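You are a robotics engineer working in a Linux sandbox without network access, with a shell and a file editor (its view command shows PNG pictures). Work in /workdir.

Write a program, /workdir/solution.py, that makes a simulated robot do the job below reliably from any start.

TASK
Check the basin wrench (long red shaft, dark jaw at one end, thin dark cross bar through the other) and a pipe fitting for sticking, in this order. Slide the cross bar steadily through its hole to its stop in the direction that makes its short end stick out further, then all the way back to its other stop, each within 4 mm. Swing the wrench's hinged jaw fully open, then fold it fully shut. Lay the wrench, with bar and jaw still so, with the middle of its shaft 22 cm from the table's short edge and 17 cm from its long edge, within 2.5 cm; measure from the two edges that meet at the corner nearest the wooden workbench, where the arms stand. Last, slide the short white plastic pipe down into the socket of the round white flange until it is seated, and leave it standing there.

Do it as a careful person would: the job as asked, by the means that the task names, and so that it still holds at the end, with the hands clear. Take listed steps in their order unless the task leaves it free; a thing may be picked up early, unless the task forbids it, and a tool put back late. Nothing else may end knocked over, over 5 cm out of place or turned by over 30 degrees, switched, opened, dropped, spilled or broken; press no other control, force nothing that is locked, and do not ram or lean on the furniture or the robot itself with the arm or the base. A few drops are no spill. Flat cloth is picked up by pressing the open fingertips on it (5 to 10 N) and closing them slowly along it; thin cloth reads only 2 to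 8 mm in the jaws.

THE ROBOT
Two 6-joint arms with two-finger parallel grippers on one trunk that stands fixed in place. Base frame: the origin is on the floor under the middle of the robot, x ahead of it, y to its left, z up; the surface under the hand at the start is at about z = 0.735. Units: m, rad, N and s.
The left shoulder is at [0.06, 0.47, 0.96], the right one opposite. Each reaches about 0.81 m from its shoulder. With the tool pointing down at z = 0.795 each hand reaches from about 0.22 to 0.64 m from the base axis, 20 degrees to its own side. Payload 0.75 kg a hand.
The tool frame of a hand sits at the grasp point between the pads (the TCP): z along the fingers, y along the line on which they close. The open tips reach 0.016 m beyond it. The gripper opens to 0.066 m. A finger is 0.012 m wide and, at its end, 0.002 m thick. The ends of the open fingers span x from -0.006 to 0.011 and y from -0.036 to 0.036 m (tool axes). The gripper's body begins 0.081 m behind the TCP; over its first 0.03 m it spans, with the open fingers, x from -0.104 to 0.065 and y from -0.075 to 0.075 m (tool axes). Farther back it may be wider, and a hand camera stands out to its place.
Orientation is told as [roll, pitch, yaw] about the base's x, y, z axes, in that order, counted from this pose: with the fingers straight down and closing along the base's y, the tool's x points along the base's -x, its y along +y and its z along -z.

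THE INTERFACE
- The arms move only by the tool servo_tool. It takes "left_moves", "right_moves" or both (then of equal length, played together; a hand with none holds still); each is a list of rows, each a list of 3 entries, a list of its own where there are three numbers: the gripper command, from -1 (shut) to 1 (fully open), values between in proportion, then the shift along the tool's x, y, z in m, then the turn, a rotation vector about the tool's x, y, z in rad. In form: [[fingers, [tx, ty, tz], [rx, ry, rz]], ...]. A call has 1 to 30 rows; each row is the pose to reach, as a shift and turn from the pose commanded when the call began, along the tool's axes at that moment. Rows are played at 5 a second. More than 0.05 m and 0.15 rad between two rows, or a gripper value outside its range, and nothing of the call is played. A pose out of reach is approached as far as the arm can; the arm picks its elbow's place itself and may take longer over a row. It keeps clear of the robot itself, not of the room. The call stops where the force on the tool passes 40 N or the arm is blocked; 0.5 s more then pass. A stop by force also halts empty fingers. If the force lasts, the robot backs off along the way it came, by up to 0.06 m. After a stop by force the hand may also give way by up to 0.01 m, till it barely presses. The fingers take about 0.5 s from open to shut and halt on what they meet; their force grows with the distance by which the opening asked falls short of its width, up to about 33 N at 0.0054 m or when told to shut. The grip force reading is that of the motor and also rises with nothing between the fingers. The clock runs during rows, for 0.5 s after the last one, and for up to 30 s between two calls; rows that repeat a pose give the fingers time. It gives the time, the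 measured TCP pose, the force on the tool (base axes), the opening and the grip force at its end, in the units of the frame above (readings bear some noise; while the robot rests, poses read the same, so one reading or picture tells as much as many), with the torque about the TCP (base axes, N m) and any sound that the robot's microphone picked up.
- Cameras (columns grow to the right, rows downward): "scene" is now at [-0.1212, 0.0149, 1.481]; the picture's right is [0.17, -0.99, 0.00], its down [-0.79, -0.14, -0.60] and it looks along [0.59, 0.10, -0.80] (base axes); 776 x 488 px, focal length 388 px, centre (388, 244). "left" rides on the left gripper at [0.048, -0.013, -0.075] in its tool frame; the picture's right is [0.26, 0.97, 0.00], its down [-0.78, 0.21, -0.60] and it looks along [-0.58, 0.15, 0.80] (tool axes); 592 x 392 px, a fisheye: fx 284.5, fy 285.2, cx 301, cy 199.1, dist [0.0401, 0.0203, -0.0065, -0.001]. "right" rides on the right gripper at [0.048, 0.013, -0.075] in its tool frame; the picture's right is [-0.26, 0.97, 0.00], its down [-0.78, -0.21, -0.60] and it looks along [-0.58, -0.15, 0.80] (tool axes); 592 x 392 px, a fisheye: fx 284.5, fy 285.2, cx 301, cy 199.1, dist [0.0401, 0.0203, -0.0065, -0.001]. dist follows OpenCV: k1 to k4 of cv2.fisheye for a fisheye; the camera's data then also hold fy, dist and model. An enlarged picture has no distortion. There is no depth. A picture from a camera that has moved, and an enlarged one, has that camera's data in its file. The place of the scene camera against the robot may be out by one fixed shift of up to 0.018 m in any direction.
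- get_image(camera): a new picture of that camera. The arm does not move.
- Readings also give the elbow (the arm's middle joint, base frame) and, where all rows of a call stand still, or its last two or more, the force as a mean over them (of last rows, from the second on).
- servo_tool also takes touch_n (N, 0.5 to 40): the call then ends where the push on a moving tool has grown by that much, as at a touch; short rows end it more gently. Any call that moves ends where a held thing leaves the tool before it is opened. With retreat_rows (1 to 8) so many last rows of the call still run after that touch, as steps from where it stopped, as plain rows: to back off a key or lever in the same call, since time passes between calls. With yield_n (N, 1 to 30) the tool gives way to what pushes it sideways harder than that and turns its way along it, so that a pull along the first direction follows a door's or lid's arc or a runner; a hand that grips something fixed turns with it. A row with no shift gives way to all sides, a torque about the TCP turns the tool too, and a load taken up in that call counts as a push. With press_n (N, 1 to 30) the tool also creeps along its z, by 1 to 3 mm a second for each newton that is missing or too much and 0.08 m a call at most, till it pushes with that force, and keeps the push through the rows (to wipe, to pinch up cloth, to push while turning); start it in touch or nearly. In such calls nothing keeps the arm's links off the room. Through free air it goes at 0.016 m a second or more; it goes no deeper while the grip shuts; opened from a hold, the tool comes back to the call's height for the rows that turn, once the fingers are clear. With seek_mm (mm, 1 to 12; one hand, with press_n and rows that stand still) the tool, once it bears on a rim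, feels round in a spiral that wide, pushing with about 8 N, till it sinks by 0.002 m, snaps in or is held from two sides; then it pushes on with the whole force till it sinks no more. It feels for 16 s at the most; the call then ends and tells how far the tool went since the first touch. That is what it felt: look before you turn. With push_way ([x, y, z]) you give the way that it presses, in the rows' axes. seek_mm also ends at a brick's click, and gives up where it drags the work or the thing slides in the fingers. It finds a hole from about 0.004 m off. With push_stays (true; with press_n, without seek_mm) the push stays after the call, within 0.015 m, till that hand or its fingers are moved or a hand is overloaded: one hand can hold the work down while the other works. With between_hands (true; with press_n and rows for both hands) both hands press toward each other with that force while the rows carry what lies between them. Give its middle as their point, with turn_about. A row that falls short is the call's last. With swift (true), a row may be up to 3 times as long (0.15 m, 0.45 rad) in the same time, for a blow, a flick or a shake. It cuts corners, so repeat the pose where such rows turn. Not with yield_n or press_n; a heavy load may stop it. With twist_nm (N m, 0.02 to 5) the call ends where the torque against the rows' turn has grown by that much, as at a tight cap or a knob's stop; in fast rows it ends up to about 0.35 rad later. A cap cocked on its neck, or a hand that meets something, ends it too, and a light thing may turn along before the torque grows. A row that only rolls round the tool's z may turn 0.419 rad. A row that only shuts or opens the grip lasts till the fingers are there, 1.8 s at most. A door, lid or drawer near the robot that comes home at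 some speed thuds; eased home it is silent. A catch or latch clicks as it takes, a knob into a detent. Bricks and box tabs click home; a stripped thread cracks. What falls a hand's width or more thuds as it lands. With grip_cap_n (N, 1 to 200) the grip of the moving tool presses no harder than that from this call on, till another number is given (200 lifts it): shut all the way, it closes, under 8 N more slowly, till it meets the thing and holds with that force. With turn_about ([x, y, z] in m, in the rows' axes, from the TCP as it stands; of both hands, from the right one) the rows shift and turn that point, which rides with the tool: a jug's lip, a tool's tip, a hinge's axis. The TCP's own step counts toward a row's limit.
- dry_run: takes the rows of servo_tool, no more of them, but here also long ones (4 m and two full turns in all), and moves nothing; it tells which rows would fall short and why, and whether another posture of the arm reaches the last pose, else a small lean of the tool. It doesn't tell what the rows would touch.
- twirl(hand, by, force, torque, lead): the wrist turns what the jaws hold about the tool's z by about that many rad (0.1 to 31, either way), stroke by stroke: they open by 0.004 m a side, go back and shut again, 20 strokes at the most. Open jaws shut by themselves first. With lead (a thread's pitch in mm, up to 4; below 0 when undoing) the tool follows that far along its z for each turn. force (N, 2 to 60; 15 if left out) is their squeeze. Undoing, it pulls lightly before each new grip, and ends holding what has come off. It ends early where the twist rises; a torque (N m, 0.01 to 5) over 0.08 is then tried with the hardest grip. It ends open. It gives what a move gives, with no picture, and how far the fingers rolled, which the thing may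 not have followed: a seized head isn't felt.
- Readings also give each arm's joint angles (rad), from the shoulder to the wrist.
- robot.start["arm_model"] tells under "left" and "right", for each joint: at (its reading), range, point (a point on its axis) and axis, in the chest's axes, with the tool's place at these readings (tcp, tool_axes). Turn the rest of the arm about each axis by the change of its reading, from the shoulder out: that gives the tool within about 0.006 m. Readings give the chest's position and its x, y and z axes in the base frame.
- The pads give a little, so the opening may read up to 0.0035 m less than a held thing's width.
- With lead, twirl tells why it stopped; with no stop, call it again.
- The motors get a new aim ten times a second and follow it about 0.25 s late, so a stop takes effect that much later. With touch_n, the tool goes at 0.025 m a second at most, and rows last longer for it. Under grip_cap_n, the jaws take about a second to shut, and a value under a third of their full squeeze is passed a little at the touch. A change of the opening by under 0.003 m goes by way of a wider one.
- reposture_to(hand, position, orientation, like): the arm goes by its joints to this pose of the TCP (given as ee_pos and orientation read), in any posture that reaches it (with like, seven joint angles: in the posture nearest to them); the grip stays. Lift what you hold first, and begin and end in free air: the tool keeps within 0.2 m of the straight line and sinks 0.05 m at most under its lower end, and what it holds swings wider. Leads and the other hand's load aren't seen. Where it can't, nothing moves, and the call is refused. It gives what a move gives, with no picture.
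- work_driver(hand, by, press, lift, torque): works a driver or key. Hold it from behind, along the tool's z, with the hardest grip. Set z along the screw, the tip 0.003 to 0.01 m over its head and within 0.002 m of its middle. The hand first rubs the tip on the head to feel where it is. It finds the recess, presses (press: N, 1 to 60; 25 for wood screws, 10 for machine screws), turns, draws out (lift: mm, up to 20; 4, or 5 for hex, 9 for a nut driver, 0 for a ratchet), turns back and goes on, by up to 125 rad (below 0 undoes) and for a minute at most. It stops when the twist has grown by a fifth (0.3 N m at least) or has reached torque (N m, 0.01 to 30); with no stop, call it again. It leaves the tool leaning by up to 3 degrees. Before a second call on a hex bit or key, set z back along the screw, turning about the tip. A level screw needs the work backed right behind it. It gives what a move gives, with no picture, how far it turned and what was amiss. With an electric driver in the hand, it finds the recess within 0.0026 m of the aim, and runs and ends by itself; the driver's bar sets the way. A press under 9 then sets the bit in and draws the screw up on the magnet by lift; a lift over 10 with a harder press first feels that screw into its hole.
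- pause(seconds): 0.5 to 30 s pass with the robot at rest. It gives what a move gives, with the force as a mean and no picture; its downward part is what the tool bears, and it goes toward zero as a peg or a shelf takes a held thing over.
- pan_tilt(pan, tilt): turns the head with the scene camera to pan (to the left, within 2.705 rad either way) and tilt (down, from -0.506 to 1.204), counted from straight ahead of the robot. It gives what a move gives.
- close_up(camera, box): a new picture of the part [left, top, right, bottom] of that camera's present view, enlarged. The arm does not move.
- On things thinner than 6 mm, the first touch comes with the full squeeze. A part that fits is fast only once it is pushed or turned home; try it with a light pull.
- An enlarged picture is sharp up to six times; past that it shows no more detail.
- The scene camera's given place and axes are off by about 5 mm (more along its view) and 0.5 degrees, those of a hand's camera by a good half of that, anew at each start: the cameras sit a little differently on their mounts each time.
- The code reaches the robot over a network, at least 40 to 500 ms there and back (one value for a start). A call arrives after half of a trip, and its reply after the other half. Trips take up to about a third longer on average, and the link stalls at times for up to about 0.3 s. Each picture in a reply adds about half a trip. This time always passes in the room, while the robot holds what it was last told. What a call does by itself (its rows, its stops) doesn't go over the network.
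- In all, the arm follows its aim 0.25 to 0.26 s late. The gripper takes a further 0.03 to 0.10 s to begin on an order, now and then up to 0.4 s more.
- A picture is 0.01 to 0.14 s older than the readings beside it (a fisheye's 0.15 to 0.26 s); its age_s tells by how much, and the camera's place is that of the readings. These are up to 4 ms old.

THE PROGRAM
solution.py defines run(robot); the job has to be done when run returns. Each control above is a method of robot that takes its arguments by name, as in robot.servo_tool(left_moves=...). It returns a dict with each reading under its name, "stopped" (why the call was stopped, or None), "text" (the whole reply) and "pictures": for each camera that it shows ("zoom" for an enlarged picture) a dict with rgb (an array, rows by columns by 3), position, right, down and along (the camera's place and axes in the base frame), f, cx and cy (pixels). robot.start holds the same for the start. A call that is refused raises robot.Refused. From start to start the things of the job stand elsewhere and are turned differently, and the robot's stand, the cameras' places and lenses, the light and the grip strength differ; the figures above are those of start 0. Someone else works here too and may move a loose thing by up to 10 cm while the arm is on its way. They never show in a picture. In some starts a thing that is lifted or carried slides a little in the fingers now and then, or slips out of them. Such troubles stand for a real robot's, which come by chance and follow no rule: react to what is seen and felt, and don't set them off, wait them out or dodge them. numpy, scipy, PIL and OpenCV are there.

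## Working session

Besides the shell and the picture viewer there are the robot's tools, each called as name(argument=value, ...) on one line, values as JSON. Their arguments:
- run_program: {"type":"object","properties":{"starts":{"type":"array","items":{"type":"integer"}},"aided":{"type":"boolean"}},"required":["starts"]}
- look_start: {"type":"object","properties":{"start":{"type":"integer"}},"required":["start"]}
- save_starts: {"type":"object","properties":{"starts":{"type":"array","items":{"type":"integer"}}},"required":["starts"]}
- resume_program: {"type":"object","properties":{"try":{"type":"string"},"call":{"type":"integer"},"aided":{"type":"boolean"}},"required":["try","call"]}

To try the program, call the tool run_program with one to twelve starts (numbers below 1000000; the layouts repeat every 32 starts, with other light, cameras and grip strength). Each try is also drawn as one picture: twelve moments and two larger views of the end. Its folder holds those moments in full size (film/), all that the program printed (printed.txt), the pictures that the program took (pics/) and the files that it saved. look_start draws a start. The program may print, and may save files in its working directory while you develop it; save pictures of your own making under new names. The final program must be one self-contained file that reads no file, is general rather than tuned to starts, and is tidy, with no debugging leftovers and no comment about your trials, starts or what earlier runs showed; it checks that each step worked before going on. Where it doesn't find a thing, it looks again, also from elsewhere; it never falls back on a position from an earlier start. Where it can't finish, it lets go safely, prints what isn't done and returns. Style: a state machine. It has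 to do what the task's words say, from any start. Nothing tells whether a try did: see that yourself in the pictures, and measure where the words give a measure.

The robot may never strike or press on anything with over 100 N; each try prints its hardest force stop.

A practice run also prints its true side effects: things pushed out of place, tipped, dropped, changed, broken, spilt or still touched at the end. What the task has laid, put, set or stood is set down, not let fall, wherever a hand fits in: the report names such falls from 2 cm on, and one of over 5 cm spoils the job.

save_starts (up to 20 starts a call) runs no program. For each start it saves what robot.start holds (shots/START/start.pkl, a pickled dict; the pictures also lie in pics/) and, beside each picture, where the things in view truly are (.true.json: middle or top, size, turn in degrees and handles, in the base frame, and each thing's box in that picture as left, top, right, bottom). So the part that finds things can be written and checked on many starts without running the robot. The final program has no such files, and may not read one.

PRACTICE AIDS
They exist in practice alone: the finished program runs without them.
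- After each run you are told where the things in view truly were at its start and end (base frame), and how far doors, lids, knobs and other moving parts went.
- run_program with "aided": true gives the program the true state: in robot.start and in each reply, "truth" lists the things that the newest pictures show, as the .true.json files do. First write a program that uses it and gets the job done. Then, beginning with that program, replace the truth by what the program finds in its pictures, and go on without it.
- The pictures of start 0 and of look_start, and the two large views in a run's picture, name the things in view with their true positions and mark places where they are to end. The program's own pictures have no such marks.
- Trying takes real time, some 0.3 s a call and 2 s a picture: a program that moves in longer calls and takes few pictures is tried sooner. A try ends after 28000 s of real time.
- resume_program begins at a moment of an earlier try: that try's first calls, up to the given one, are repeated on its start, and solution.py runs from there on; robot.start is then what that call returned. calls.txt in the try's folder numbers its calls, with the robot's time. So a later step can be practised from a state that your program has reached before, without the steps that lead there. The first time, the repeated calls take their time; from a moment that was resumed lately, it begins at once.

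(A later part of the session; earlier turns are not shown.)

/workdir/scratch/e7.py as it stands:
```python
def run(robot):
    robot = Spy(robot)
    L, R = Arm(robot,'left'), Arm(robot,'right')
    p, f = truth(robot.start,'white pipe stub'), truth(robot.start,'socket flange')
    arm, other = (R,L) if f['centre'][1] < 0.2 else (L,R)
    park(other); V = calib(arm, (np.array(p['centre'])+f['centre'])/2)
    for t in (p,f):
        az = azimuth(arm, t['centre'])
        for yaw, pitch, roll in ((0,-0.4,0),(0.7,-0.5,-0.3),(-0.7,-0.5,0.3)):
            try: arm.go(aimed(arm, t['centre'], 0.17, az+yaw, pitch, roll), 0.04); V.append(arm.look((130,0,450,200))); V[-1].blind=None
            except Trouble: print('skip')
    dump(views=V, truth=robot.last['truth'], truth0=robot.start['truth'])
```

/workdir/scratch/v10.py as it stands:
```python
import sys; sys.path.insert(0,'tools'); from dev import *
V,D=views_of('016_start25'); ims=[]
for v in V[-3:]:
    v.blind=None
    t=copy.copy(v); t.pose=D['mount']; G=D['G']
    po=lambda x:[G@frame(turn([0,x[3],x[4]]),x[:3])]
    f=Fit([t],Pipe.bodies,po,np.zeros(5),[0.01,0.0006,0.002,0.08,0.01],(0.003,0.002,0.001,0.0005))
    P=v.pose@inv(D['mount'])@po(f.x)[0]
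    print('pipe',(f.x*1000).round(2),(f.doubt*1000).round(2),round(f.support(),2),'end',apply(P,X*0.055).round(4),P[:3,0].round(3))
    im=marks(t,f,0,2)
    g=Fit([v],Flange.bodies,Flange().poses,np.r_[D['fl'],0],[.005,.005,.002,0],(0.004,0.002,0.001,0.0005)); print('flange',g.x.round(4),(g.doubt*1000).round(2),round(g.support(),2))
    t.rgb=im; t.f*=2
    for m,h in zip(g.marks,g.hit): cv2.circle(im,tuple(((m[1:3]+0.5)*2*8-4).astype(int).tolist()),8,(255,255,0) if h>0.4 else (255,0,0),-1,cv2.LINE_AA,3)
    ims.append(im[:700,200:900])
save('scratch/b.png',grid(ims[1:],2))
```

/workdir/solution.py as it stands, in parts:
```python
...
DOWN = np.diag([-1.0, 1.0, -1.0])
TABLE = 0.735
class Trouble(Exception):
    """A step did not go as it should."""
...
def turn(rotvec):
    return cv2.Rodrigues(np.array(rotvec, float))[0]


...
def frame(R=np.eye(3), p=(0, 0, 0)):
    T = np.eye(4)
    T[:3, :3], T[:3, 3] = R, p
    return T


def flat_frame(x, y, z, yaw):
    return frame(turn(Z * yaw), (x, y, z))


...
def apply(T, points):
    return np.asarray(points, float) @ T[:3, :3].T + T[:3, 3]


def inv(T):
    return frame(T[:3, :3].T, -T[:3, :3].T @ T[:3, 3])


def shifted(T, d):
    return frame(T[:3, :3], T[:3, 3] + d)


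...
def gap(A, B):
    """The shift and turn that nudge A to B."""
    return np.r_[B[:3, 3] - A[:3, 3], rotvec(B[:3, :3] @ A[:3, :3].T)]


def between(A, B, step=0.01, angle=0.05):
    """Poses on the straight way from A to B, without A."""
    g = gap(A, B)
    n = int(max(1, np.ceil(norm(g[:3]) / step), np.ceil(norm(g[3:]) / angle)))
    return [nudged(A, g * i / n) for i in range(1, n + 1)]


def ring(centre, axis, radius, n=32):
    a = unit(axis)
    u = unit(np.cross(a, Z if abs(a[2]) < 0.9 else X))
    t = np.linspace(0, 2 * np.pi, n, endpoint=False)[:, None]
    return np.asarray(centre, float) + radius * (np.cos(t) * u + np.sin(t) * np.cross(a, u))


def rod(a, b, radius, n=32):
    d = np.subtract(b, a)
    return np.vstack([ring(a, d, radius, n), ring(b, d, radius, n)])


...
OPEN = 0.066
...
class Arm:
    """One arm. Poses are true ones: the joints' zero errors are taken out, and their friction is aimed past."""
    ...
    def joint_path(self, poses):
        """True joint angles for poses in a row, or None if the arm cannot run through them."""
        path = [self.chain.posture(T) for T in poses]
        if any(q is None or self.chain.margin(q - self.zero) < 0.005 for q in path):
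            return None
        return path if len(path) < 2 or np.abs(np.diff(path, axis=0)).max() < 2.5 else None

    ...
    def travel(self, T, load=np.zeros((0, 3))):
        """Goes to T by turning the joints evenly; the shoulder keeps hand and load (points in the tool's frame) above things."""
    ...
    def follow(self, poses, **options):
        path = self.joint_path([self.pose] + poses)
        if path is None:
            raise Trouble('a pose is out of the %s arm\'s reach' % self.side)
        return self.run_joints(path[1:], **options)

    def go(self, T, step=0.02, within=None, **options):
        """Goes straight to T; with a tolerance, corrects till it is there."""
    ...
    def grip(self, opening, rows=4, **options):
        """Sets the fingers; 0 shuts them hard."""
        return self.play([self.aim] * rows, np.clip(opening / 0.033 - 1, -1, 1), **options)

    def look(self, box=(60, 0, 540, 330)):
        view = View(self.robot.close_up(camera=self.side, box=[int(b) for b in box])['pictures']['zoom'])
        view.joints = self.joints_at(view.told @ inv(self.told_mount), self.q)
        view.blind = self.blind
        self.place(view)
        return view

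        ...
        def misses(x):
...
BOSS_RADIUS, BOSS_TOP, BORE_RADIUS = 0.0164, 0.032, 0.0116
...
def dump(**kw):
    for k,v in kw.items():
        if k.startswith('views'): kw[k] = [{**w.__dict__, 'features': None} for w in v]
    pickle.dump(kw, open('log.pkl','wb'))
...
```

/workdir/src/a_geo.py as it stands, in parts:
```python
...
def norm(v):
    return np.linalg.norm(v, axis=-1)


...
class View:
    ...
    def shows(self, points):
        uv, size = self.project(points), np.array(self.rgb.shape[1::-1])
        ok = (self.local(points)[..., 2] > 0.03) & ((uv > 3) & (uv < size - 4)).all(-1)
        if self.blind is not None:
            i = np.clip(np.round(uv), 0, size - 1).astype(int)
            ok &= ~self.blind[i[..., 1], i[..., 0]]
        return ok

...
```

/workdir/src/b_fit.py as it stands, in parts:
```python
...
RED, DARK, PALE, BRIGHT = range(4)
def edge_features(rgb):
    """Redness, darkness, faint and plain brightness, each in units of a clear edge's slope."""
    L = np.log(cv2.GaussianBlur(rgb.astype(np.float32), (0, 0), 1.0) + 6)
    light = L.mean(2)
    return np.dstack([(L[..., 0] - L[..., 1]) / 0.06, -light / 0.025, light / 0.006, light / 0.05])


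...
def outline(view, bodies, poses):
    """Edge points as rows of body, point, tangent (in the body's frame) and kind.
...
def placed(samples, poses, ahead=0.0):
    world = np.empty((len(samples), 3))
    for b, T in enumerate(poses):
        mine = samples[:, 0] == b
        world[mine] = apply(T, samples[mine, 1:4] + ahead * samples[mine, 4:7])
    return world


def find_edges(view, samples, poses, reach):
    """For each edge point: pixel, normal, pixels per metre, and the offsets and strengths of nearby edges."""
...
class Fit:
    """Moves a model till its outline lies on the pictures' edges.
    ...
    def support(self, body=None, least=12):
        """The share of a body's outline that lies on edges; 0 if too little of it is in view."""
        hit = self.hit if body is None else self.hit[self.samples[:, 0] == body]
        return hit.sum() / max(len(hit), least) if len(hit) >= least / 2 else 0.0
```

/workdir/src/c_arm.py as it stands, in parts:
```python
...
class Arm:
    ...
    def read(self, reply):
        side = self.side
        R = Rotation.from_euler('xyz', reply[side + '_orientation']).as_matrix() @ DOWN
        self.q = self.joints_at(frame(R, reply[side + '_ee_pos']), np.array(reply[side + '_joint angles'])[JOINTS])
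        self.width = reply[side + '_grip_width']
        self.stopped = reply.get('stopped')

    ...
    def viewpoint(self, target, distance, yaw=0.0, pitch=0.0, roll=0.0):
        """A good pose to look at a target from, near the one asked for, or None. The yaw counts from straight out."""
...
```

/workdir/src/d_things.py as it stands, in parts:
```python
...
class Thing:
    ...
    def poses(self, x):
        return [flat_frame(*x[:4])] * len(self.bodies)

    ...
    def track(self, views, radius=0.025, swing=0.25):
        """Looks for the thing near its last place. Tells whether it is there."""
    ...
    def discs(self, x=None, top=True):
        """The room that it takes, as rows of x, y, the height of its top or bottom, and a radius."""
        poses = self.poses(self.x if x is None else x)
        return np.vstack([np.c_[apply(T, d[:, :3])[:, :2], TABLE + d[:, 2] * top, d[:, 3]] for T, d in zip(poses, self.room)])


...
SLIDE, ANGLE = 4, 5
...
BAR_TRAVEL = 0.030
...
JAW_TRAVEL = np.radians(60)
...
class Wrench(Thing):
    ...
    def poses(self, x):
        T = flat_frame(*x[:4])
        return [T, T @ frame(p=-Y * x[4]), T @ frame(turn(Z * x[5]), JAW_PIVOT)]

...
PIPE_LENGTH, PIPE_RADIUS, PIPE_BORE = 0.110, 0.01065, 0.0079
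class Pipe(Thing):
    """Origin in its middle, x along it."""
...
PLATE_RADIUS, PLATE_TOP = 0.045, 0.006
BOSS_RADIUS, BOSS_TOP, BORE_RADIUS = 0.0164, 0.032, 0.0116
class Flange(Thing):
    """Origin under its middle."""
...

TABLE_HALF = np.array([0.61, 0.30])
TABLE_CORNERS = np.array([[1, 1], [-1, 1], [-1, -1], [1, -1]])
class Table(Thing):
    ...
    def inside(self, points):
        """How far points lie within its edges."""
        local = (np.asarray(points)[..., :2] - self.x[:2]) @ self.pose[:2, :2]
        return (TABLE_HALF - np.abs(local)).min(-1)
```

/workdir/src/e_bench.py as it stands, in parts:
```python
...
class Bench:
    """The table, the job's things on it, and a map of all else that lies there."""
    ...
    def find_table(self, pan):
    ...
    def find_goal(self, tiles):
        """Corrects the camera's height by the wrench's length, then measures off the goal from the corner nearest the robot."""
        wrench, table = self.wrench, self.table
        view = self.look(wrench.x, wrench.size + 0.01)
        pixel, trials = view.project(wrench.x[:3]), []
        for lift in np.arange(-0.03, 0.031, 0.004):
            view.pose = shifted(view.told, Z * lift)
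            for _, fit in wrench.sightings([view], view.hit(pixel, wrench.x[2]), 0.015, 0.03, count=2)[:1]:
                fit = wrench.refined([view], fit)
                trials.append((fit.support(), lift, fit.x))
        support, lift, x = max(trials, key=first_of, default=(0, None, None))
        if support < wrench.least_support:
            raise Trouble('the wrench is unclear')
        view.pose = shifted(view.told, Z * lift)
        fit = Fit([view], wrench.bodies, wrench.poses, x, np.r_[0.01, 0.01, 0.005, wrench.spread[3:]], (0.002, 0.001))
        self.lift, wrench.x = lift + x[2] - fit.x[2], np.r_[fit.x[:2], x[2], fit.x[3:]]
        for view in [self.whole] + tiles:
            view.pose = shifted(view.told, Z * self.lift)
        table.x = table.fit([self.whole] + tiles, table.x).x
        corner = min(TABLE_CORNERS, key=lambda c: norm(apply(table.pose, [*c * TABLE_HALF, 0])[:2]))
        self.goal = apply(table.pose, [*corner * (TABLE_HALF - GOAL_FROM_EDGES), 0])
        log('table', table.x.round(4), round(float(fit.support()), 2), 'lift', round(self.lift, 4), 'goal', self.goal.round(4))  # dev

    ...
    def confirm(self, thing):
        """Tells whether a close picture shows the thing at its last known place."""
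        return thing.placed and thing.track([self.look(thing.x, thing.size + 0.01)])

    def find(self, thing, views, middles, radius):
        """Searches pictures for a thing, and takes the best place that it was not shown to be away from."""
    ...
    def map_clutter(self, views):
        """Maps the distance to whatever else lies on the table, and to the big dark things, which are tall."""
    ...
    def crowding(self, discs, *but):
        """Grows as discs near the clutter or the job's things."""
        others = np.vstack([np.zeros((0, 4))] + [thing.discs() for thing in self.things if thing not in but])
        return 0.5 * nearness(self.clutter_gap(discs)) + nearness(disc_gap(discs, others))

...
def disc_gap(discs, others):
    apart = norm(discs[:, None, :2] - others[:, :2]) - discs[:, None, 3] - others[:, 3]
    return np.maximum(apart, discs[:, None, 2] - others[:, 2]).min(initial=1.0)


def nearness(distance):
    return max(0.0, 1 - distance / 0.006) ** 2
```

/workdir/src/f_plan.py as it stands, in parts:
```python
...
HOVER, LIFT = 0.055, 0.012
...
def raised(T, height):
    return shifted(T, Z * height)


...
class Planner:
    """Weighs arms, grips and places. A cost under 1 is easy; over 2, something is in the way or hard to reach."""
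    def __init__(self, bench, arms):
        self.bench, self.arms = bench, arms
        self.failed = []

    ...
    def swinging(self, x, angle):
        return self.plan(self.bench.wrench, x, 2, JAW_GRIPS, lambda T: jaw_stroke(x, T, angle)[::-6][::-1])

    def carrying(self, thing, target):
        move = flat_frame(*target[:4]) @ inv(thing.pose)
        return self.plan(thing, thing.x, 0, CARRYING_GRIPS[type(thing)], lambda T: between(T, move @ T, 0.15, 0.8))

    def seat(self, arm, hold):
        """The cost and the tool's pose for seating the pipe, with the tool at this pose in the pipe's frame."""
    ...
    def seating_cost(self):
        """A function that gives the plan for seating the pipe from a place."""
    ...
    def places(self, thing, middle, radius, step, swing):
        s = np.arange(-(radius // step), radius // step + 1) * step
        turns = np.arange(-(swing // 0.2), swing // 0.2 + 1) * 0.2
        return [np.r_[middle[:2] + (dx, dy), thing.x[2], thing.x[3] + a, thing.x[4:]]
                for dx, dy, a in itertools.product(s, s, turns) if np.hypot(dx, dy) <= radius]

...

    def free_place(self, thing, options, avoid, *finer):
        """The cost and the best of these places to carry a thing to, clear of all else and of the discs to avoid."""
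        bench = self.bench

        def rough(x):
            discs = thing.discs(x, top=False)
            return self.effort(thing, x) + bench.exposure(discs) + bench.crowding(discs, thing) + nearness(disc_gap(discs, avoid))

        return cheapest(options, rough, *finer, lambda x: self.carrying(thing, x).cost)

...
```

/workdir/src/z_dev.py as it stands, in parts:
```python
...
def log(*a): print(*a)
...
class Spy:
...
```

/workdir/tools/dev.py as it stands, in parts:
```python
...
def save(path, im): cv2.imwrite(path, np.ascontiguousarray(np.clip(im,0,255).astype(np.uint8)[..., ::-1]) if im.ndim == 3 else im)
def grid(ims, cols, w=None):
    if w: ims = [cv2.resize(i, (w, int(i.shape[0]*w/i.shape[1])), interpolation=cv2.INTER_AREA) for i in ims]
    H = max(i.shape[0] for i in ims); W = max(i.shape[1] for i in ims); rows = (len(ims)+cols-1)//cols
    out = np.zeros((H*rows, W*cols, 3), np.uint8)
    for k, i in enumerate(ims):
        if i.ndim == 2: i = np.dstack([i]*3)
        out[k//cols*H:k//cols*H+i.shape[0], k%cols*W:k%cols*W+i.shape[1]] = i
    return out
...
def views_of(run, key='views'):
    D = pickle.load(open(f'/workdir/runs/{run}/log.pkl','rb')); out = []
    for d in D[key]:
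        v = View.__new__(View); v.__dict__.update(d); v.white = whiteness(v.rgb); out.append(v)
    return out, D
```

View /workdir/scratch/b.png

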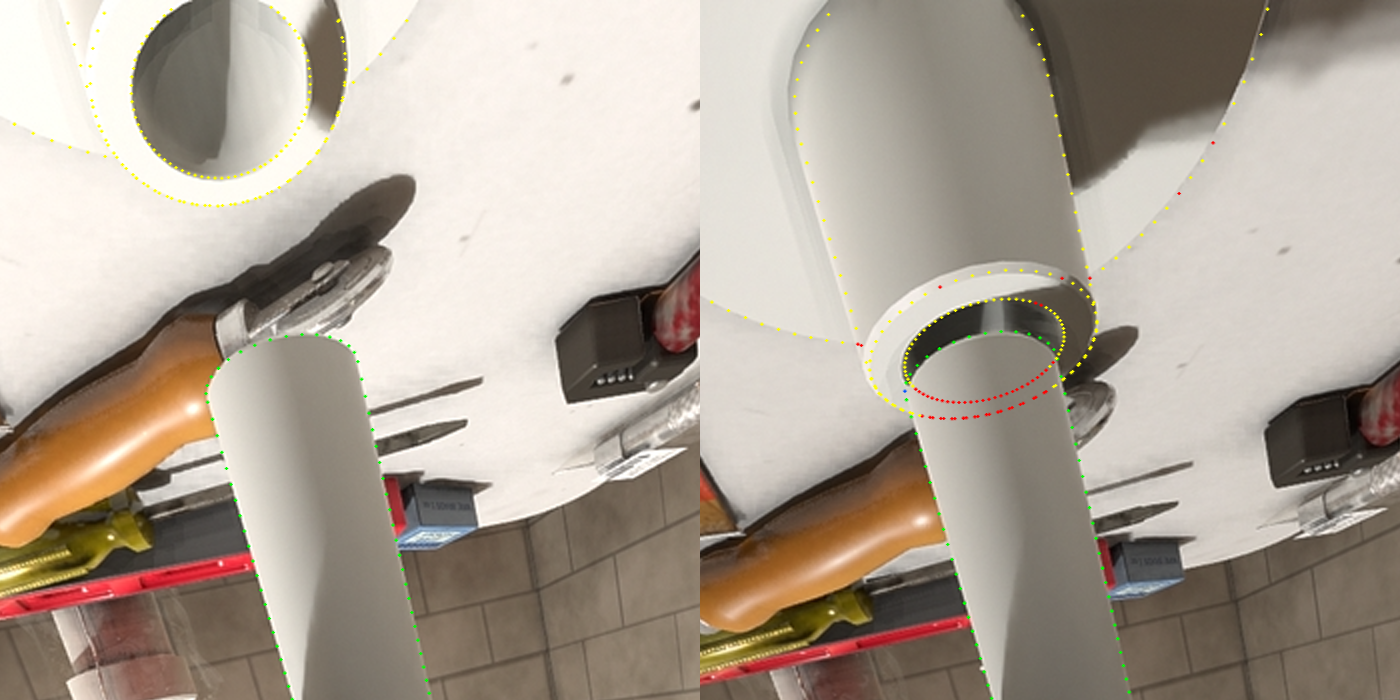

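```bash
cd /workdir && python3 - <<'E'
s=open('src/b_fit.py').read()
s=s.replace("""    L = np.log(cv2.GaussianBlur(rgb.astype(np.float32), (0, 0), 1.0) + 6)
    light = L.mean(2)
    return np.dstack([(L[..., 0] - L[..., 1]) / 0.06, -light / 0.025, light / 0.006, light / 0.05])""",
"""    smooth = cv2.GaussianBlur(rgb.astype(np.float32), (0, 0), 1.0) + 6
    L, grey = np.log(smooth), smooth.mean(2)
    return np.dstack([(L[..., 0] - L[..., 1]) / 0.06, -L.mean(2) / 0.025, grey / 0.8, L.mean(2) / 0.05])""")
open('src/b_fit.py','w').write(s)
E
python3 scratch/v10.py
cat > scratch/v11.py <<'E'
import sys; sys.path.insert(0,'tools'); from dev import *
V,D=views_of('016_start25')
for v in V: v.blind=None
# per-part signed residuals (mm, outward +) of a multi-view fit
def resid(views,bodies,poses,f,groups):
    out={}
    for v in views:
        S=outline(v,bodies,poses); S=S[v.shows(placed(S,poses))]
        if not len(S): continue
        uv,n,sc,off,st=find_edges(v,S,poses,0.002); w=st*(np.abs(off)<0.0009*sc[:,None]); k=w.argmax(1); i=np.arange(len(k)); ok=w[i,k]>0.5
        for name,g in groups.items():
            m=g(S[:,1:4])&ok
            if m.sum()>4: out.setdefault(name,[]).append(round(float(np.median(off[i,k][m]/sc[m])*1000),2))
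    for k,v in out.items(): print(' ',k,v)
g=Fit(V,Flange.bodies,Flange().poses,np.r_[D['fl'],0],[.005,.005,.002,0],(0.004,0.002,0.001,0.0005)); print(g.x,g.support())
r=lambda p:norm(p[:,:2])
resid(V,Flange.bodies,Flange().poses(g.x),g,{'plate':lambda p:r(p)>0.04,'side':lambda p:(abs(r(p)-BOSS_RADIUS)<0.001)&(p[:,2]>0.008)&(p[:,2]<0.031),'top':lambda p:(abs(r(p)-BOSS_RADIUS)<0.001)&(p[:,2]>0.0319),'bore':lambda p:r(p)<0.013})
p=Fit(V[:9],Pipe.bodies,Pipe().poses,[0.40193782,-0.0536407,0.74415321,1.34817596],[.005,.005,.002,.03],(0.004,0.002,0.001,0.0005)); print(p.x,p.support())
resid(V[:9],Pipe.bodies,Pipe().poses(p.x),p,{'s+':lambda p:(abs(p[:,0])<0.054)&(p[:,1]>0),'s-':lambda p:(abs(p[:,0])<0.054)&(p[:,1]<0),'e+':lambda p:(p[:,0]>0.0549)&(norm(p[:,1:])>0.01),'e-':lambda p:(p[:,0]<-0.0549)&(norm(p[:,1:])>0.01)})
im=V[-1].rgb[0:200,150:400]; im2=V[-2].rgb[0:200,150:400]
save('scratch/b.png',grid([cv2.resize(i,None,fx=3,fy=3,interpolation=cv2.INTER_CUBIC) for i in (im,im2)],2))
E
python3 scratch/v11.py
```

```text
pipe [ -0.98  -0.23   0.51 -33.39   1.8 ] [ 0.27  0.06  0.21 10.87  1.97] 0.92 end [ 0.4147 -0.0002  0.7846] [0.224 0.974 0.031]
flange [0.5087 0.0291 0.7348 0.    ] [0.27 0.19 0.54 0.  ] 0.83
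pipe [  1.02  -0.13   1.01 -27.47  -5.24] [ 0.28  0.06  0.2  10.87  1.99] 0.95 end [0.5104 0.0262 0.7984] [-0.013 -0.017 -1.   ]
flange [0.5109 0.0304 0.7334 0.    ] [0.18 0.3  0.23 0.  ] 0.98
pipe [  0.77  -0.16   1.28 -34.49  -5.44] [ 0.29  0.06  0.2  10.93  1.96] 0.94 end [0.5097 0.0261 0.7708] [-0.018 -0.025 -1.   ]
flange [0.5108 0.0309 0.7336 0.    ] [0.11 0.19 0.12 0.  ] 0.74
[0.50982555 0.02821639 0.7344826  0.        ] 0.8271573
  plate [-0.01, -0.21, -0.3, 0.59, -0.12, -0.25, -0.09, 0.36, 0.21, 0.02, 0.08, -0.09]
  side [0.39, 0.13, -0.01, 0.18, -0.35, -0.25, -0.38, -0.16, -0.18, -0.01]
  top [0.27, 0.22, 0.34, 0.2, 0.25, -0.08, 0.19, 0.35, 0.12, 0.04]
  bore [-0.28, -0.5, -0.5, -0.28, -0.41, 0.37, -0.03, -0.38, 0.25, -0.15]
[ 0.40201019 -0.05380586  0.74407283  1.34749264] 0.868645
  s+ [0.21, -0.0, -0.49, -0.1, -0.51, 0.85, 0.05, -0.09, -0.69]
  s- [0.11, -0.59, -0.06, -0.25, 0.12, -0.63, 0.21, 0.52, 0.73]
  e+ [-0.24, 0.37, 0.69, 0.2, 0.01, -0.43, 0.2, 0.0, 0.21]
  e- [-0.49, 0.19, 0.53, 0.23, -0.19, -0.53, -0.16, -0.19, 0.36]
```

View /workdir/scratch/b.png

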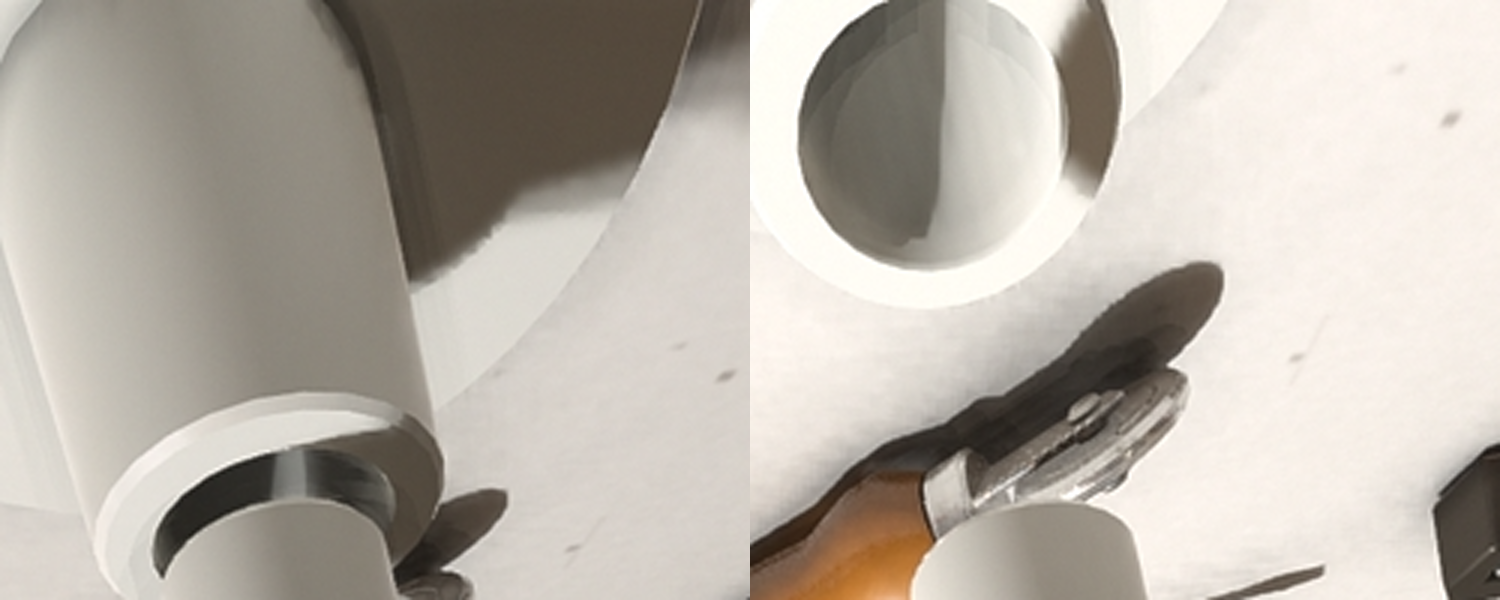

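```bash
cd /workdir && python3 - <<'E'
s=open('src/b_fit.py').read()
s=s.replace("""    smooth = cv2.GaussianBlur(rgb.astype(np.float32), (0, 0), 1.0) + 6
    L, grey = np.log(smooth), smooth.mean(2)
    return np.dstack([(L[..., 0] - L[..., 1]) / 0.06, -L.mean(2) / 0.025, grey / 0.8, L.mean(2) / 0.05])""","""    L = np.log(cv2.GaussianBlur(rgb.astype(np.float32), (0, 0), 1.0) + 6)
    light = L.mean(2)
    return np.dstack([(L[..., 0] - L[..., 1]) / 0.06, -light / 0.025, light / 0.006, light / 0.05])""")
open('src/b_fit.py','w').write(s)
E
cat > src/g_job.py <<'E'
# ---------------------------------------------------------------- the job

CALIBRATION_VIEWS = [(0.24, 0, 0, 0), (0.24, 0.9, -0.3, 0), (0.26, 1.2, -0.2, -0.35), (0.22, 0.3, -0.5, 0.3), (0.28, -0.3, 0, -0.3),
                     (0.24, -1.0, -0.2, 0.3), (0.22, -0.8, -0.4, 0), (0.26, 0, -0.6, 0)]
SLACK = {SLIDE: 0.0025, ANGLE: np.radians(4)}
OVERSHOOT = {SLIDE: 0.005, ANGLE: np.radians(4)}
GOAL_SLACK = 0.016
FLANGE_LEEWAY = 0.04
PIPE_BOX = (100, 0, 500, 200)
TRIES = 7


class Job:
    """A state machine: each state does a piece of work and returns the next state."""

    def __init__(self, robot):
        self.robot = robot
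        self.arms = [Arm(robot, side) for side in ('left', 'right')]
        self.bench = Bench(robot)
        self.wrench, self.flange, self.pipe = self.bench.things
        self.planner = Planner(self.bench, [])
        self.steps = {self.slide_bar_out: 'slide the cross bar out to its stop',
                      self.slide_bar_back: 'slide the cross bar back to its other stop',
                      self.open_jaw: 'swing the jaw open',
                      self.shut_jaw: 'fold the jaw shut',
                      self.lay_wrench: 'lay the wrench at its place',
                      self.seat_pipe: 'seat the pipe in the flange'}
        self.done = set()
        self.visits = collections.Counter()
        self.out = list(self.arms)
        self.in_hand = None
        self.flange_home = None

    def run(self):
        state = self.set_up
        while state is not None:
            self.visits[state] += 1
            if self.visits[state] > TRIES * (4 if state in (self.survey, self.recover) else 1):
                state = self.give_up
            log('==', state.__name__, report(self.robot))  # dev
            try:
                state = state()
            except (Trouble, self.robot.Refused) as trouble:
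                print('Trouble:', trouble)
                state = self.recover

    def next_step(self):
        return next((step for step in self.steps if step not in self.done), self.check_all)

    # ------------------------------------------------------------ states

    def set_up(self):
        """Finds the table, the wrench and its goal; each try looks another way."""
        bench = self.bench
        self.park()
        bench.find_table((0.0, 0.3, -0.3)[(self.visits[self.set_up] - 1) % 3])
        tiles = bench.tiles()
        if not bench.find(self.wrench, tiles, bench.middles, 0.25):
            raise Trouble('the wrench is not found')
        bench.find_goal(tiles)
        bench.find(self.flange, tiles, bench.middles, 0.25)
        return self.calibrate

    def calibrate(self):
        """Calibrates the arms that reach the work, and lines them up with the scene camera by the things that both see."""
        bench = self.bench
        for arm in self.arms:
            if arm in self.planner.arms or norm((bench.goal - arm.shoulder)[:2]) > 0.7:
                continue
            marks = [(thing, thing.x) for thing in (self.wrench, self.flange) if bench.confirm(thing)]
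            target = (bench.goal + self.wrench.x[:3]) / 2
            poses = [arm.viewpoint(target, *view) for view in CALIBRATION_VIEWS]
            views = [self.look_from(arm, T) for T in poses if T is not None]
            self.park()
            if len(views) < 6 or not arm.calibrate(views):
                raise Trouble('the %s arm could not be calibrated' % arm.side)
            self.line_up(arm, views, [thing for thing, x in marks if bench.confirm(thing) and norm((thing.x - x)[:2]) < 0.003])
            self.planner.arms.append(arm)
        return self.survey

    def survey(self):
        """Finds where everything lies now."""
        bench = self.bench
        self.park()
        tiles = bench.tiles()
        for thing in bench.things:
            if thing is self.pipe and self.pipe_may_stand() and self.pipe_stands():
                continue
            if not bench.confirm(thing) and not (bench.find(thing, tiles, bench.middles, 0.25) and bench.confirm(thing)):
                self.sweep(thing)
        if self.flange_home is None or norm((self.flange.x - self.flange_home)[:2]) > FLANGE_LEEWAY + 0.008:
            self.flange_home = self.flange.x
        bench.map_clutter(tiles)
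        return self.next_step()

    def slide_bar_out(self):
        return self.work(self.slide_bar_out, SLIDE, BAR_TRAVEL, self.planner.sliding, bar_stroke)

    def slide_bar_back(self):
        return self.work(self.slide_bar_back, SLIDE, 0.0, self.planner.sliding, bar_stroke)

    def open_jaw(self):
        return self.work(self.open_jaw, ANGLE, JAW_TRAVEL, self.planner.swinging, jaw_stroke)

    def shut_jaw(self):
        return self.work(self.shut_jaw, ANGLE, 0.0, self.planner.swinging, jaw_stroke)

    def lay_wrench(self):
        """Clears the wrench's place of the pipe and the flange, then carries it there."""
        planner, wrench, flange, pipe = self.planner, self.wrench, self.flange, self.pipe
        _, berth = planner.berth(self.flange_home)
        if berth is None:
            raise Trouble('the wrench cannot be carried to its place')
        log('berth', round(_, 2), ((berth[:2] - self.bench.goal[:2]) * 1000).round(), np.degrees(berth[3]).round())  # dev
        taken = wrench.discs(berth) + [0, 0, 0, 0.006]
        moves = [(wrench, berth)]
        if disc_gap(flange.discs(top=False), taken) < -0.002:
            options = planner.places(flange, self.flange_home, FLANGE_LEEWAY, 0.004, 0)
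            moves.insert(0, (flange, planner.free_place(flange, options, taken, but=(wrench, pipe))[1]))
            taken = np.vstack([taken, flange.discs(moves[0][1])])
        if disc_gap(pipe.discs(top=False), taken) < 0.002:
            moves.insert(0, (pipe, self.pipe_place(taken)[1]))
        for thing, target in moves:
            self.carry(thing, target)
        return self.check_wrench

    def check_wrench(self):
        """Makes sure of the bar, the jaw and the wrench's place."""
        wrench = self.wrench
        for j, step, point in ((SLIDE, self.slide_bar_back, (-0.115, -0.005, 0)), (ANGLE, self.shut_jaw, (0.13, -0.01, 0))):
            self.inspect(wrench, apply(wrench.pose, point), j)
            if wrench.x[j] > SLACK[j]:
                self.done.discard(step)
        self.park()
        if not self.bench.confirm(wrench):
            raise Trouble('the wrench is not where it was laid')
        if self.wrench_lies_right() and self.next_step() == self.lay_wrench:
            self.done.add(self.lay_wrench)
        return self.survey

    def seat_pipe(self):
        planner, pipe = self.planner, self.pipe
        plan = planner.seating_cost()(pipe.x)
        if plan.cost > 2.0:
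            cost, place = self.pipe_place(np.zeros((0, 4)))
            if cost < plan.cost - 0.5:
                self.carry(pipe, place)
                return self.seat_pipe
        self.grasp(plan, self.approach(plan))
        self.insert(plan.arm, inv(plan.hold))
        return self.check_all

    def check_all(self):
        """With the hands clear, makes sure that everything holds."""
        self.park()
        if not self.pipe_stands():
            raise Trouble('the pipe is not seated')
        if not (self.bench.confirm(self.wrench) and self.wrench_lies_right()):
            self.done.discard(self.lay_wrench)
            raise Trouble('the wrench is not at its place')
        print('The job is done.')

    def recover(self):
        self.free_hands()
        if self.bench.goal is None:
            return self.set_up
        return self.survey if self.visits[self.survey] else self.calibrate

    def give_up(self):
        try:
            self.free_hands()
            self.park()
        except (Trouble, self.robot.Refused) as trouble:
            print('Trouble:', trouble)
        print('Not done:', '; '.join(text for step, text in self.steps.items() if step not in self.done) or 'the last check')

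    # ------------------------------------------------------------ looking

    def look_from(self, arm, T):
        self.bring(arm, T)
        return arm.look()

    def line_up(self, arm, views, things):
        """Shifts and turns an arm's frame so that it has these things where the scene camera has them."""
        for thing in things:
            seen = copy.copy(thing)
            if seen.track(views, radius=0.04):
                yaw = thing.x[3] - seen.x[3]
                arm.base = flat_frame(*thing.x[:3], yaw) @ frame(p=-seen.x[:3])
                log('lined up', arm.side, thing.name, ((thing.x - seen.x)[:4] * 1000).round(1))  # dev
                return
        raise Trouble('the %s arm could not be lined up with the scene camera' % arm.side)

    def sweep(self, thing):
        """Looks for a thing with the hands' cameras, all over the table within reach, the nearest places first."""
        bench = self.bench
        targets = [bench.goal + (dx, dy, 0) for dx in (-0.17, 0, 0.17) for dy in np.arange(-2, 3) * 0.17]
        for target in sorted(targets, key=lambda p: norm((p - thing.x[:3])[:2])):
            arm = min(self.planner.arms, key=lambda a: norm(a.shoulder - target))
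            T = arm.viewpoint(target, 0.25) if bench.table.inside(target) > -0.03 else None
            if T is not None and bench.find(thing, [self.look_from(arm, T)], [target], 0.14):
                return
        raise Trouble('the %s is not found' % thing.name)

    def inspect(self, wrench, point, j):
        """Measures the bar or the jaw from close by."""
        options = [(arm.cost([T]) + (arm not in self.out), arm, T) for arm in self.planner.arms for yaw in (0, 0.7, -0.7)
                   for T in [arm.viewpoint(point, 0.19, yaw)] if T is not None]
        for _, arm, T in sorted(options, key=first_of)[:3]:
            if wrench.track([self.look_from(arm, T)]) and wrench.seen[j]:
                return
        raise Trouble('the wrench is unclear')

    def wrench_lies_right(self):
        log('off goal', ((self.wrench.x[:2] - self.bench.goal[:2]) * 1000).round(1))  # dev
        return norm(self.wrench.x[:2] - self.bench.goal[:2]) < GOAL_SLACK

    def pipe_may_stand(self):
        return self.visits[self.seat_pipe] > 0

    def pipe_stands(self):
        """Tells, and keeps in mind, whether the scene camera shows the pipe seated."""
        flange = self.flange
        view = self.bench.look(flange.x, 0.14)
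        self.done.discard(self.seat_pipe)
        for dx, dy in itertools.product((0, -0.006, 0.006), repeat=2):
            fit = Fit([view], STANDING, standing_poses, np.r_[flange.x[:2] + (dx, dy), 0, 0, 0], STANDING_SPREAD, flange.reaches)
            log('   stands', (fit.x * 1000).round(1), [round(float(fit.support(b)), 2) for b in range(3)])  # dev
            if fit.support(0) > 0.5 and fit.support(2) > 0.6 and abs(fit.x[2]) < 0.003:
                self.done.add(self.seat_pipe)
                self.pipe.x = np.r_[fit.x[:2], self.pipe.x[2:]]
                return True
        return False

    # ------------------------------------------------------------ moving

    def bring(self, arm, T):
        """Takes an empty hand to a pose, with the other arm out of the way."""
        self.park(but=arm)
        far = arm not in self.out
        self.out = [arm]
        arm.travel(T, 0.22 if far else 0.14 if self.pipe_may_stand() else 0.07)

    def park(self, but=None):
        for arm in [arm for arm in self.out if arm is not but]:
            arm.travel(frame(DOWN, (0.3, np.sign(arm.shoulder[1]) * 0.55, 1.05)), 0.25)
            self.out.remove(arm)

    def approach(self, plan):
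        """Hovers over a grip till the hand's camera shows that the thing lies still under it. Gives the grip's pose."""
        if plan.arm is None:
            raise Trouble('no hand can take a grip that is needed')
        arm, thing = plan.arm, plan.thing
        T = thing.poses(thing.x)[plan.part] @ plan.hold
        log('plan', thing.name, plan.part, round(plan.cost, 2), arm.side, np.degrees(arm.joint_path([T])[0]).round())  # dev
        self.planner.tried.append((arm, T))
        for _ in range(5):
            if not thing.track([self.look_from(arm, raised(T, HOVER))]):
                thing.misses.append(thing.x)
                raise Trouble('the %s is not where it was' % thing.name)
            last, T = T, thing.poses(thing.x)[plan.part] @ plan.hold
            if norm(gap(last, T)[:3]) < 0.005:
                return T
        raise Trouble('the %s does not lie still' % thing.name)

    def grasp(self, plan, T):
        arm = plan.arm
        arm.grip(plan.grip.opening)
        arm.go(raised(T, 0.026), within=0.001)
        arm.go(T, 0.005, free=False)
        log('   down', (gap(T, arm.pose) * 1000).round(1))  # dev
        if arm.pose[2, 3] - T[2, 3] > 0.003:
            raise Trouble('the fingers came down on something')
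        arm.grip(0)
        log('   held', arm.width, (gap(T, arm.pose) * 1000).round(1), report(self.robot))  # dev
        if abs(arm.width - plan.grip.width) > 0.004:
            raise Trouble('the fingers missed the %s' % plan.thing.name)
        self.in_hand = plan, T

    def let_go(self, arm, opening, way=Z):
        arm.grip(opening)
        self.in_hand = None
        arm.go(shifted(arm.pose, way * HOVER), 0.012)
        arm.grip(OPEN)

    def work(self, step, j, end, plan_for, stroke):
        """Moves the bar or the jaw against a stop in one even stroke, and sees whether it got there."""
        wrench = self.wrench
        beyond = end + OVERSHOOT[j] * (1 if end else -1)
        plan = plan_for(wrench.x, beyond)
        if plan.cost > 1.8 and self.find_room(plan.cost, lambda x: plan_for(x, beyond).cost):
            return step
        T = self.approach(plan)
        if not (wrench.seen[j] and abs(wrench.x[j] - end) < SLACK[j]):
            self.grasp(plan, T)
            self.in_hand = None
            plan.arm.follow(stroke(wrench.x, T, beyond), free=False)
            log('   stroke', (gap(stroke(wrench.x, T, beyond)[-1], plan.arm.pose) * 1000).round(1), plan.arm.width, report(self.robot))  # dev
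            wrench.x[j] = end
            self.let_go(plan.arm, plan.grip.opening)
            if not (wrench.track([plan.arm.look()]) and wrench.seen[j]):
                self.inspect(wrench, T[:3, 3], j)
        if abs(wrench.x[j] - end) < SLACK[j]:
            self.done.add(step)
            self.planner.tried.clear()
        return self.next_step()

    def find_room(self, cost_here, cost_at):
        """Carries the wrench to where it is easier to work on, well off its goal. Tells whether there was such a place."""
        wrench, planner = self.wrench, self.planner
        options = [x for x in planner.places(wrench, wrench.x, 0.2, 0.02, 0.7) if norm(x[:2] - self.bench.goal[:2]) > 0.045]
        cost, place = planner.free_place(wrench, options, np.zeros((0, 4)), cost_at, lambda x: 0.5 * planner.swinging(x, JAW_TRAVEL).cost)
        log('room', round(cost_here, 2), round(cost, 2), place)  # dev
        if cost > cost_here - 0.2:
            return False
        self.carry(wrench, place)
        return True

    def pipe_place(self, avoid):
        seating = self.planner.seating_cost()
        options = self.planner.places(self.pipe, self.pipe.x, 0.26, 0.02, 1.5)
        return self.planner.free_place(self.pipe, options, avoid, lambda x: seating(x).cost)

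    def carry(self, thing, target):
        """Carries a thing low over the table and sets it down."""
        if target is None:
            raise Trouble('there is no place for the %s' % thing.name)
        plan = self.planner.carrying(thing, target)
        arm, T = plan.arm, self.approach(plan)
        E = flat_frame(*target[:4]) @ plan.hold
        way = np.vstack([thing.discs(x, top=False) for x in np.linspace(thing.x, target, 12)]) + [0, 0, LIFT - 0.004, 0]
        lift = LIFT if self.bench.crowding(way, thing) < 1.0 else BOSS_TOP + LIFT
        self.grasp(plan, T)
        arm.follow(between(T, raised(T, lift), 0.004) + between(raised(T, lift), raised(E, lift), 0.01, 0.05))
        self.in_hand = plan, E
        arm.go(raised(E, lift), within=0.002)
        log('   carried', lift, arm.width, report(self.robot))  # dev
        arm.go(raised(E, -0.001), 0.003, free=False)
        log('   set', (gap(E, arm.pose) * 1000).round(1), report(self.robot))  # dev
        self.let_go(arm, plan.grip.opening)
        thing.x = np.r_[target[:4], thing.x[4:]]
        if not thing.track([arm.look()]):
            raise Trouble('the %s is not where it was set down' % thing.name)

    def insert(self, arm, G):
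        """Stands the held pipe (at the pose G in the tool's frame) over the socket, lines it up by sight and slides it in."""
        flange = self.flange
        _, T = self.planner.seat(arm, inv(G))
        G = held_frame(G, T)
        arm.go(raised(arm.pose, 0.035), 0.007)
        arm.travel(raised(T, 0.05), 0.045, apply(G, Pipe.bodies[0][0][0]))
        for height in (0.012, 0.003, 0.003):
            view = arm.look(PIPE_BOX)
            G = self.sight_pipe(arm, view, G)
            socket = self.sight_socket(arm, view, G)
            log('   off', ((apply(arm.pose @ G, X * PIPE_LENGTH / 2) - socket - Z * BOSS_TOP) * 1000).round(1), report(self.robot))  # dev
            keep(view, G=G, tool=arm.pose, socket=socket)  # dev
            arm.go(plumb(arm.pose, G, socket + Z * (BOSS_TOP + height)), 0.005, within=0.0005)
        T = arm.pose
        log('   CALL', self.robot.n)  # dev
        arm.go(raised(T, -0.009), 0.0015, free=False)
        log('   entering', (gap(T, arm.pose) * 1000).round(1), report(self.robot))  # dev
        if T[2, 3] - arm.pose[2, 3] < 0.006:
            raise Trouble('the pipe missed the socket')
        arm.go(raised(T, PLATE_TOP - BOSS_TOP - 0.006), 0.002, free=False)
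        log('   in', (gap(T, arm.pose) * 1000).round(1), report(self.robot))  # dev
        keep(arm.look(PIPE_BOX), G=G, tool=arm.pose, socket=socket)  # dev
        self.let_go(arm, 0.045, -arm.pose[:3, 2])
        arm.go(raised(arm.pose, 0.07))

    def sight_pipe(self, arm, view, G):
        """The held pipe's pose in the tool's frame."""
        view = copy.copy(view)
        view.pose = arm.mount

        def poses(x):
            return [G @ frame(turn([0, x[3], x[4]]), x[:3])]

        fits = [Fit([view], Pipe.bodies, poses, [along, 0, 0, tilt, 0], [0.006, 0.0006, 0.001, 0.03, 0.01], (0.004, 0.002, 0.001, 0.0005))
                for along in (0, -0.008, 0.008, -0.016, 0.016) for tilt in (0, -0.1, 0.1)]
        fit = max(fits, key=lambda f: f.support() - 0.03 * (f is not fits[0]))
        log('   pipe', (fit.x * 1000).round(1), round(float(fit.support()), 2))  # dev
        if fit.support() < 0.6:
            raise Trouble('the pipe is not in the fingers as it should be')
        return poses(fit.x)[0]

    def sight_socket(self, arm, view, G):
        """The flange's origin."""
        flange = self.flange
        bodies = flange.bodies + [Pipe.bodies[0][:1]]
        fits = [Fit([view], bodies, lambda x: flange.poses(x) + [view.pose @ inv(arm.mount) @ G], flange.x + (dx, dy, 0, 0),
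                    (0.005, 0.005, 0.001, 0), (0.004, 0.002, 0.001, 0.0005)) for dx, dy in itertools.product((0, -0.006, 0.006), repeat=2)]
        fit = max(fits, key=lambda f: f.support(1))
        log('   socket', ((fit.x - flange.x) * 1000).round(1), [round(float(fit.support(b)), 2) for b in range(2)])  # dev
        if fit.support(1) < 0.6:
            raise Trouble('the flange is not where it was')
        flange.x = np.r_[fit.x[:2], flange.x[2:]]
        return fit.x[:3]

    def free_hands(self):
        """Sets down what a hand holds, opens the fingers and lifts them clear."""
        held, self.in_hand = self.in_hand, None
        if held is not None and held[0].arm.width > held[0].grip.width - 0.004:
            plan, T = held
            arm = plan.arm
            load = apply(inv(plan.hold), np.vstack([part[0] for part in plan.thing.bodies[0]]))
            if norm(gap(arm.pose, T)[3:]) > 0.8:
                arm.go(raised(arm.pose, 0.04), 0.005)
                arm.travel(raised(T, 0.03), 0.045, load)
            arm.go(raised(T, max(0.0, arm.pose[2, 3] - T[2, 3])), 0.01)
            arm.go(T, 0.003, free=False)
        for arm in self.out:
            if arm.fingers < 1:
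                self.let_go(arm, max(arm.width + 0.015, 0.03))


def held_frame(G, T):
    """The held pipe's pose in the tool's frame, with +x toward the end that is down at the tool's pose T, and y along the tool's."""
    axis = G[:3, 0] * -np.sign((T @ G)[2, 0])
    return frame(np.array([axis, Y, np.cross(axis, Y)]).T, G[:3, 3])


def plumb(T, G, end):
    """The tool's pose near T at which the held pipe hangs straight down with its lower end at a point."""
    P = T @ G
    T = frame(turn(np.cross(P[:3, 0], -Z)) @ T[:3, :3], T[:3, 3])
    return shifted(T, end - apply(T @ G, X * PIPE_LENGTH / 2))


def run(robot):
    robot = Spy(robot)  # dev
    Job(robot).run()
    save_kept()  # dev
E
python3 - <<'E'
s=open('/workdir/src/d_things.py').read()
s=s.replace('''TABLE_HALF = ''','''STANDING = Flange.bodies + [[(rod(Z * BOSS_TOP, Z * (PLATE_TOP + PIPE_LENGTH), PIPE_RADIUS), PALE, 0.004)]
                            + [(ring(Z * (PLATE_TOP + PIPE_LENGTH), Z, radius), PALE, 0.001, Z) for radius in (PIPE_RADIUS, PIPE_BORE)]]
STANDING_SPREAD = (0.01, 0.01, 0.005, 0.015, 0.015)


def standing_poses(x):
    """The flange at x[:2], and the pipe in it, x[2] above its seat and leaning by x[3:]."""
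    T = flat_frame(x[0], x[1], TABLE, 0)
    return [T, T, T @ frame(turn([x[3], x[4], 0]), Z * x[2])]


TABLE_HALF = ''',1)
open('/workdir/src/d_things.py','w').write(s)
s=open('/workdir/src/f_plan.py').read()
s=s.replace("self.failed","self.tried")
s=s.replace("def free_place(self, thing, options, avoid, *finer):","def free_place(self, thing, options, avoid, *finer, but=()):")
s=s.replace("bench.crowding(discs, thing) + nearness(disc_gap(discs, avoid))","bench.crowding(discs, thing, *but) + nearness(disc_gap(discs, avoid))")
open('/workdir/src/f_plan.py','w').write(s)
s=open('/workdir/src/z_dev.py').read()
s+='''
SEEN = {}
KEPT = []
def report(robot):
    for t in robot.last.get('truth', []): SEEN[t['name']] = t
    if not SEEN: return ''
    now = {t['name'] for t in robot.last.get('truth', [])}
    def g(n, f): return (f(SEEN[n]) + ('' if n in now else '?')) if n in SEEN else '-'
    pose = lambda t: '%d,%d,%d y%d t%d' % (*[round(c * 1000) for c in t['centre']], t['yaw'], t['tilt'])
    return ' | '.join(['W ' + g('basin wrench', pose), g('wrench cross bar', lambda t: str(t['now'])), g('wrench jaw', lambda t: str(t['now'])),
                       'P ' + g('white pipe stub', pose), 'F ' + g('socket flange', pose)])
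def keep(view, **kw):
    KEPT.append({**view.__dict__, 'features': None, **kw})
def save_kept():
    pickle.dump({'views': KEPT}, open('log.pkl', 'wb'))
'''
open('/workdir/src/z_dev.py','w').write(s)
E
cat > tools/build.sh <<'E'
#!/bin/bash
# usage: build.sh [extra.py]   |   build.sh final
cd /workdir
if [ "$1" = final ]; then cat src/[a-y]_*.py | grep -v '# dev$' > solution.py; else cat src/[a-z]_*.py $1 > solution.py; fi
python3 -m py_compile solution.py
E
tools/build.sh; python3 -m pyflakes solution.py 2>&1 | head
```

```text
python3.13: No module named pyflakes
```

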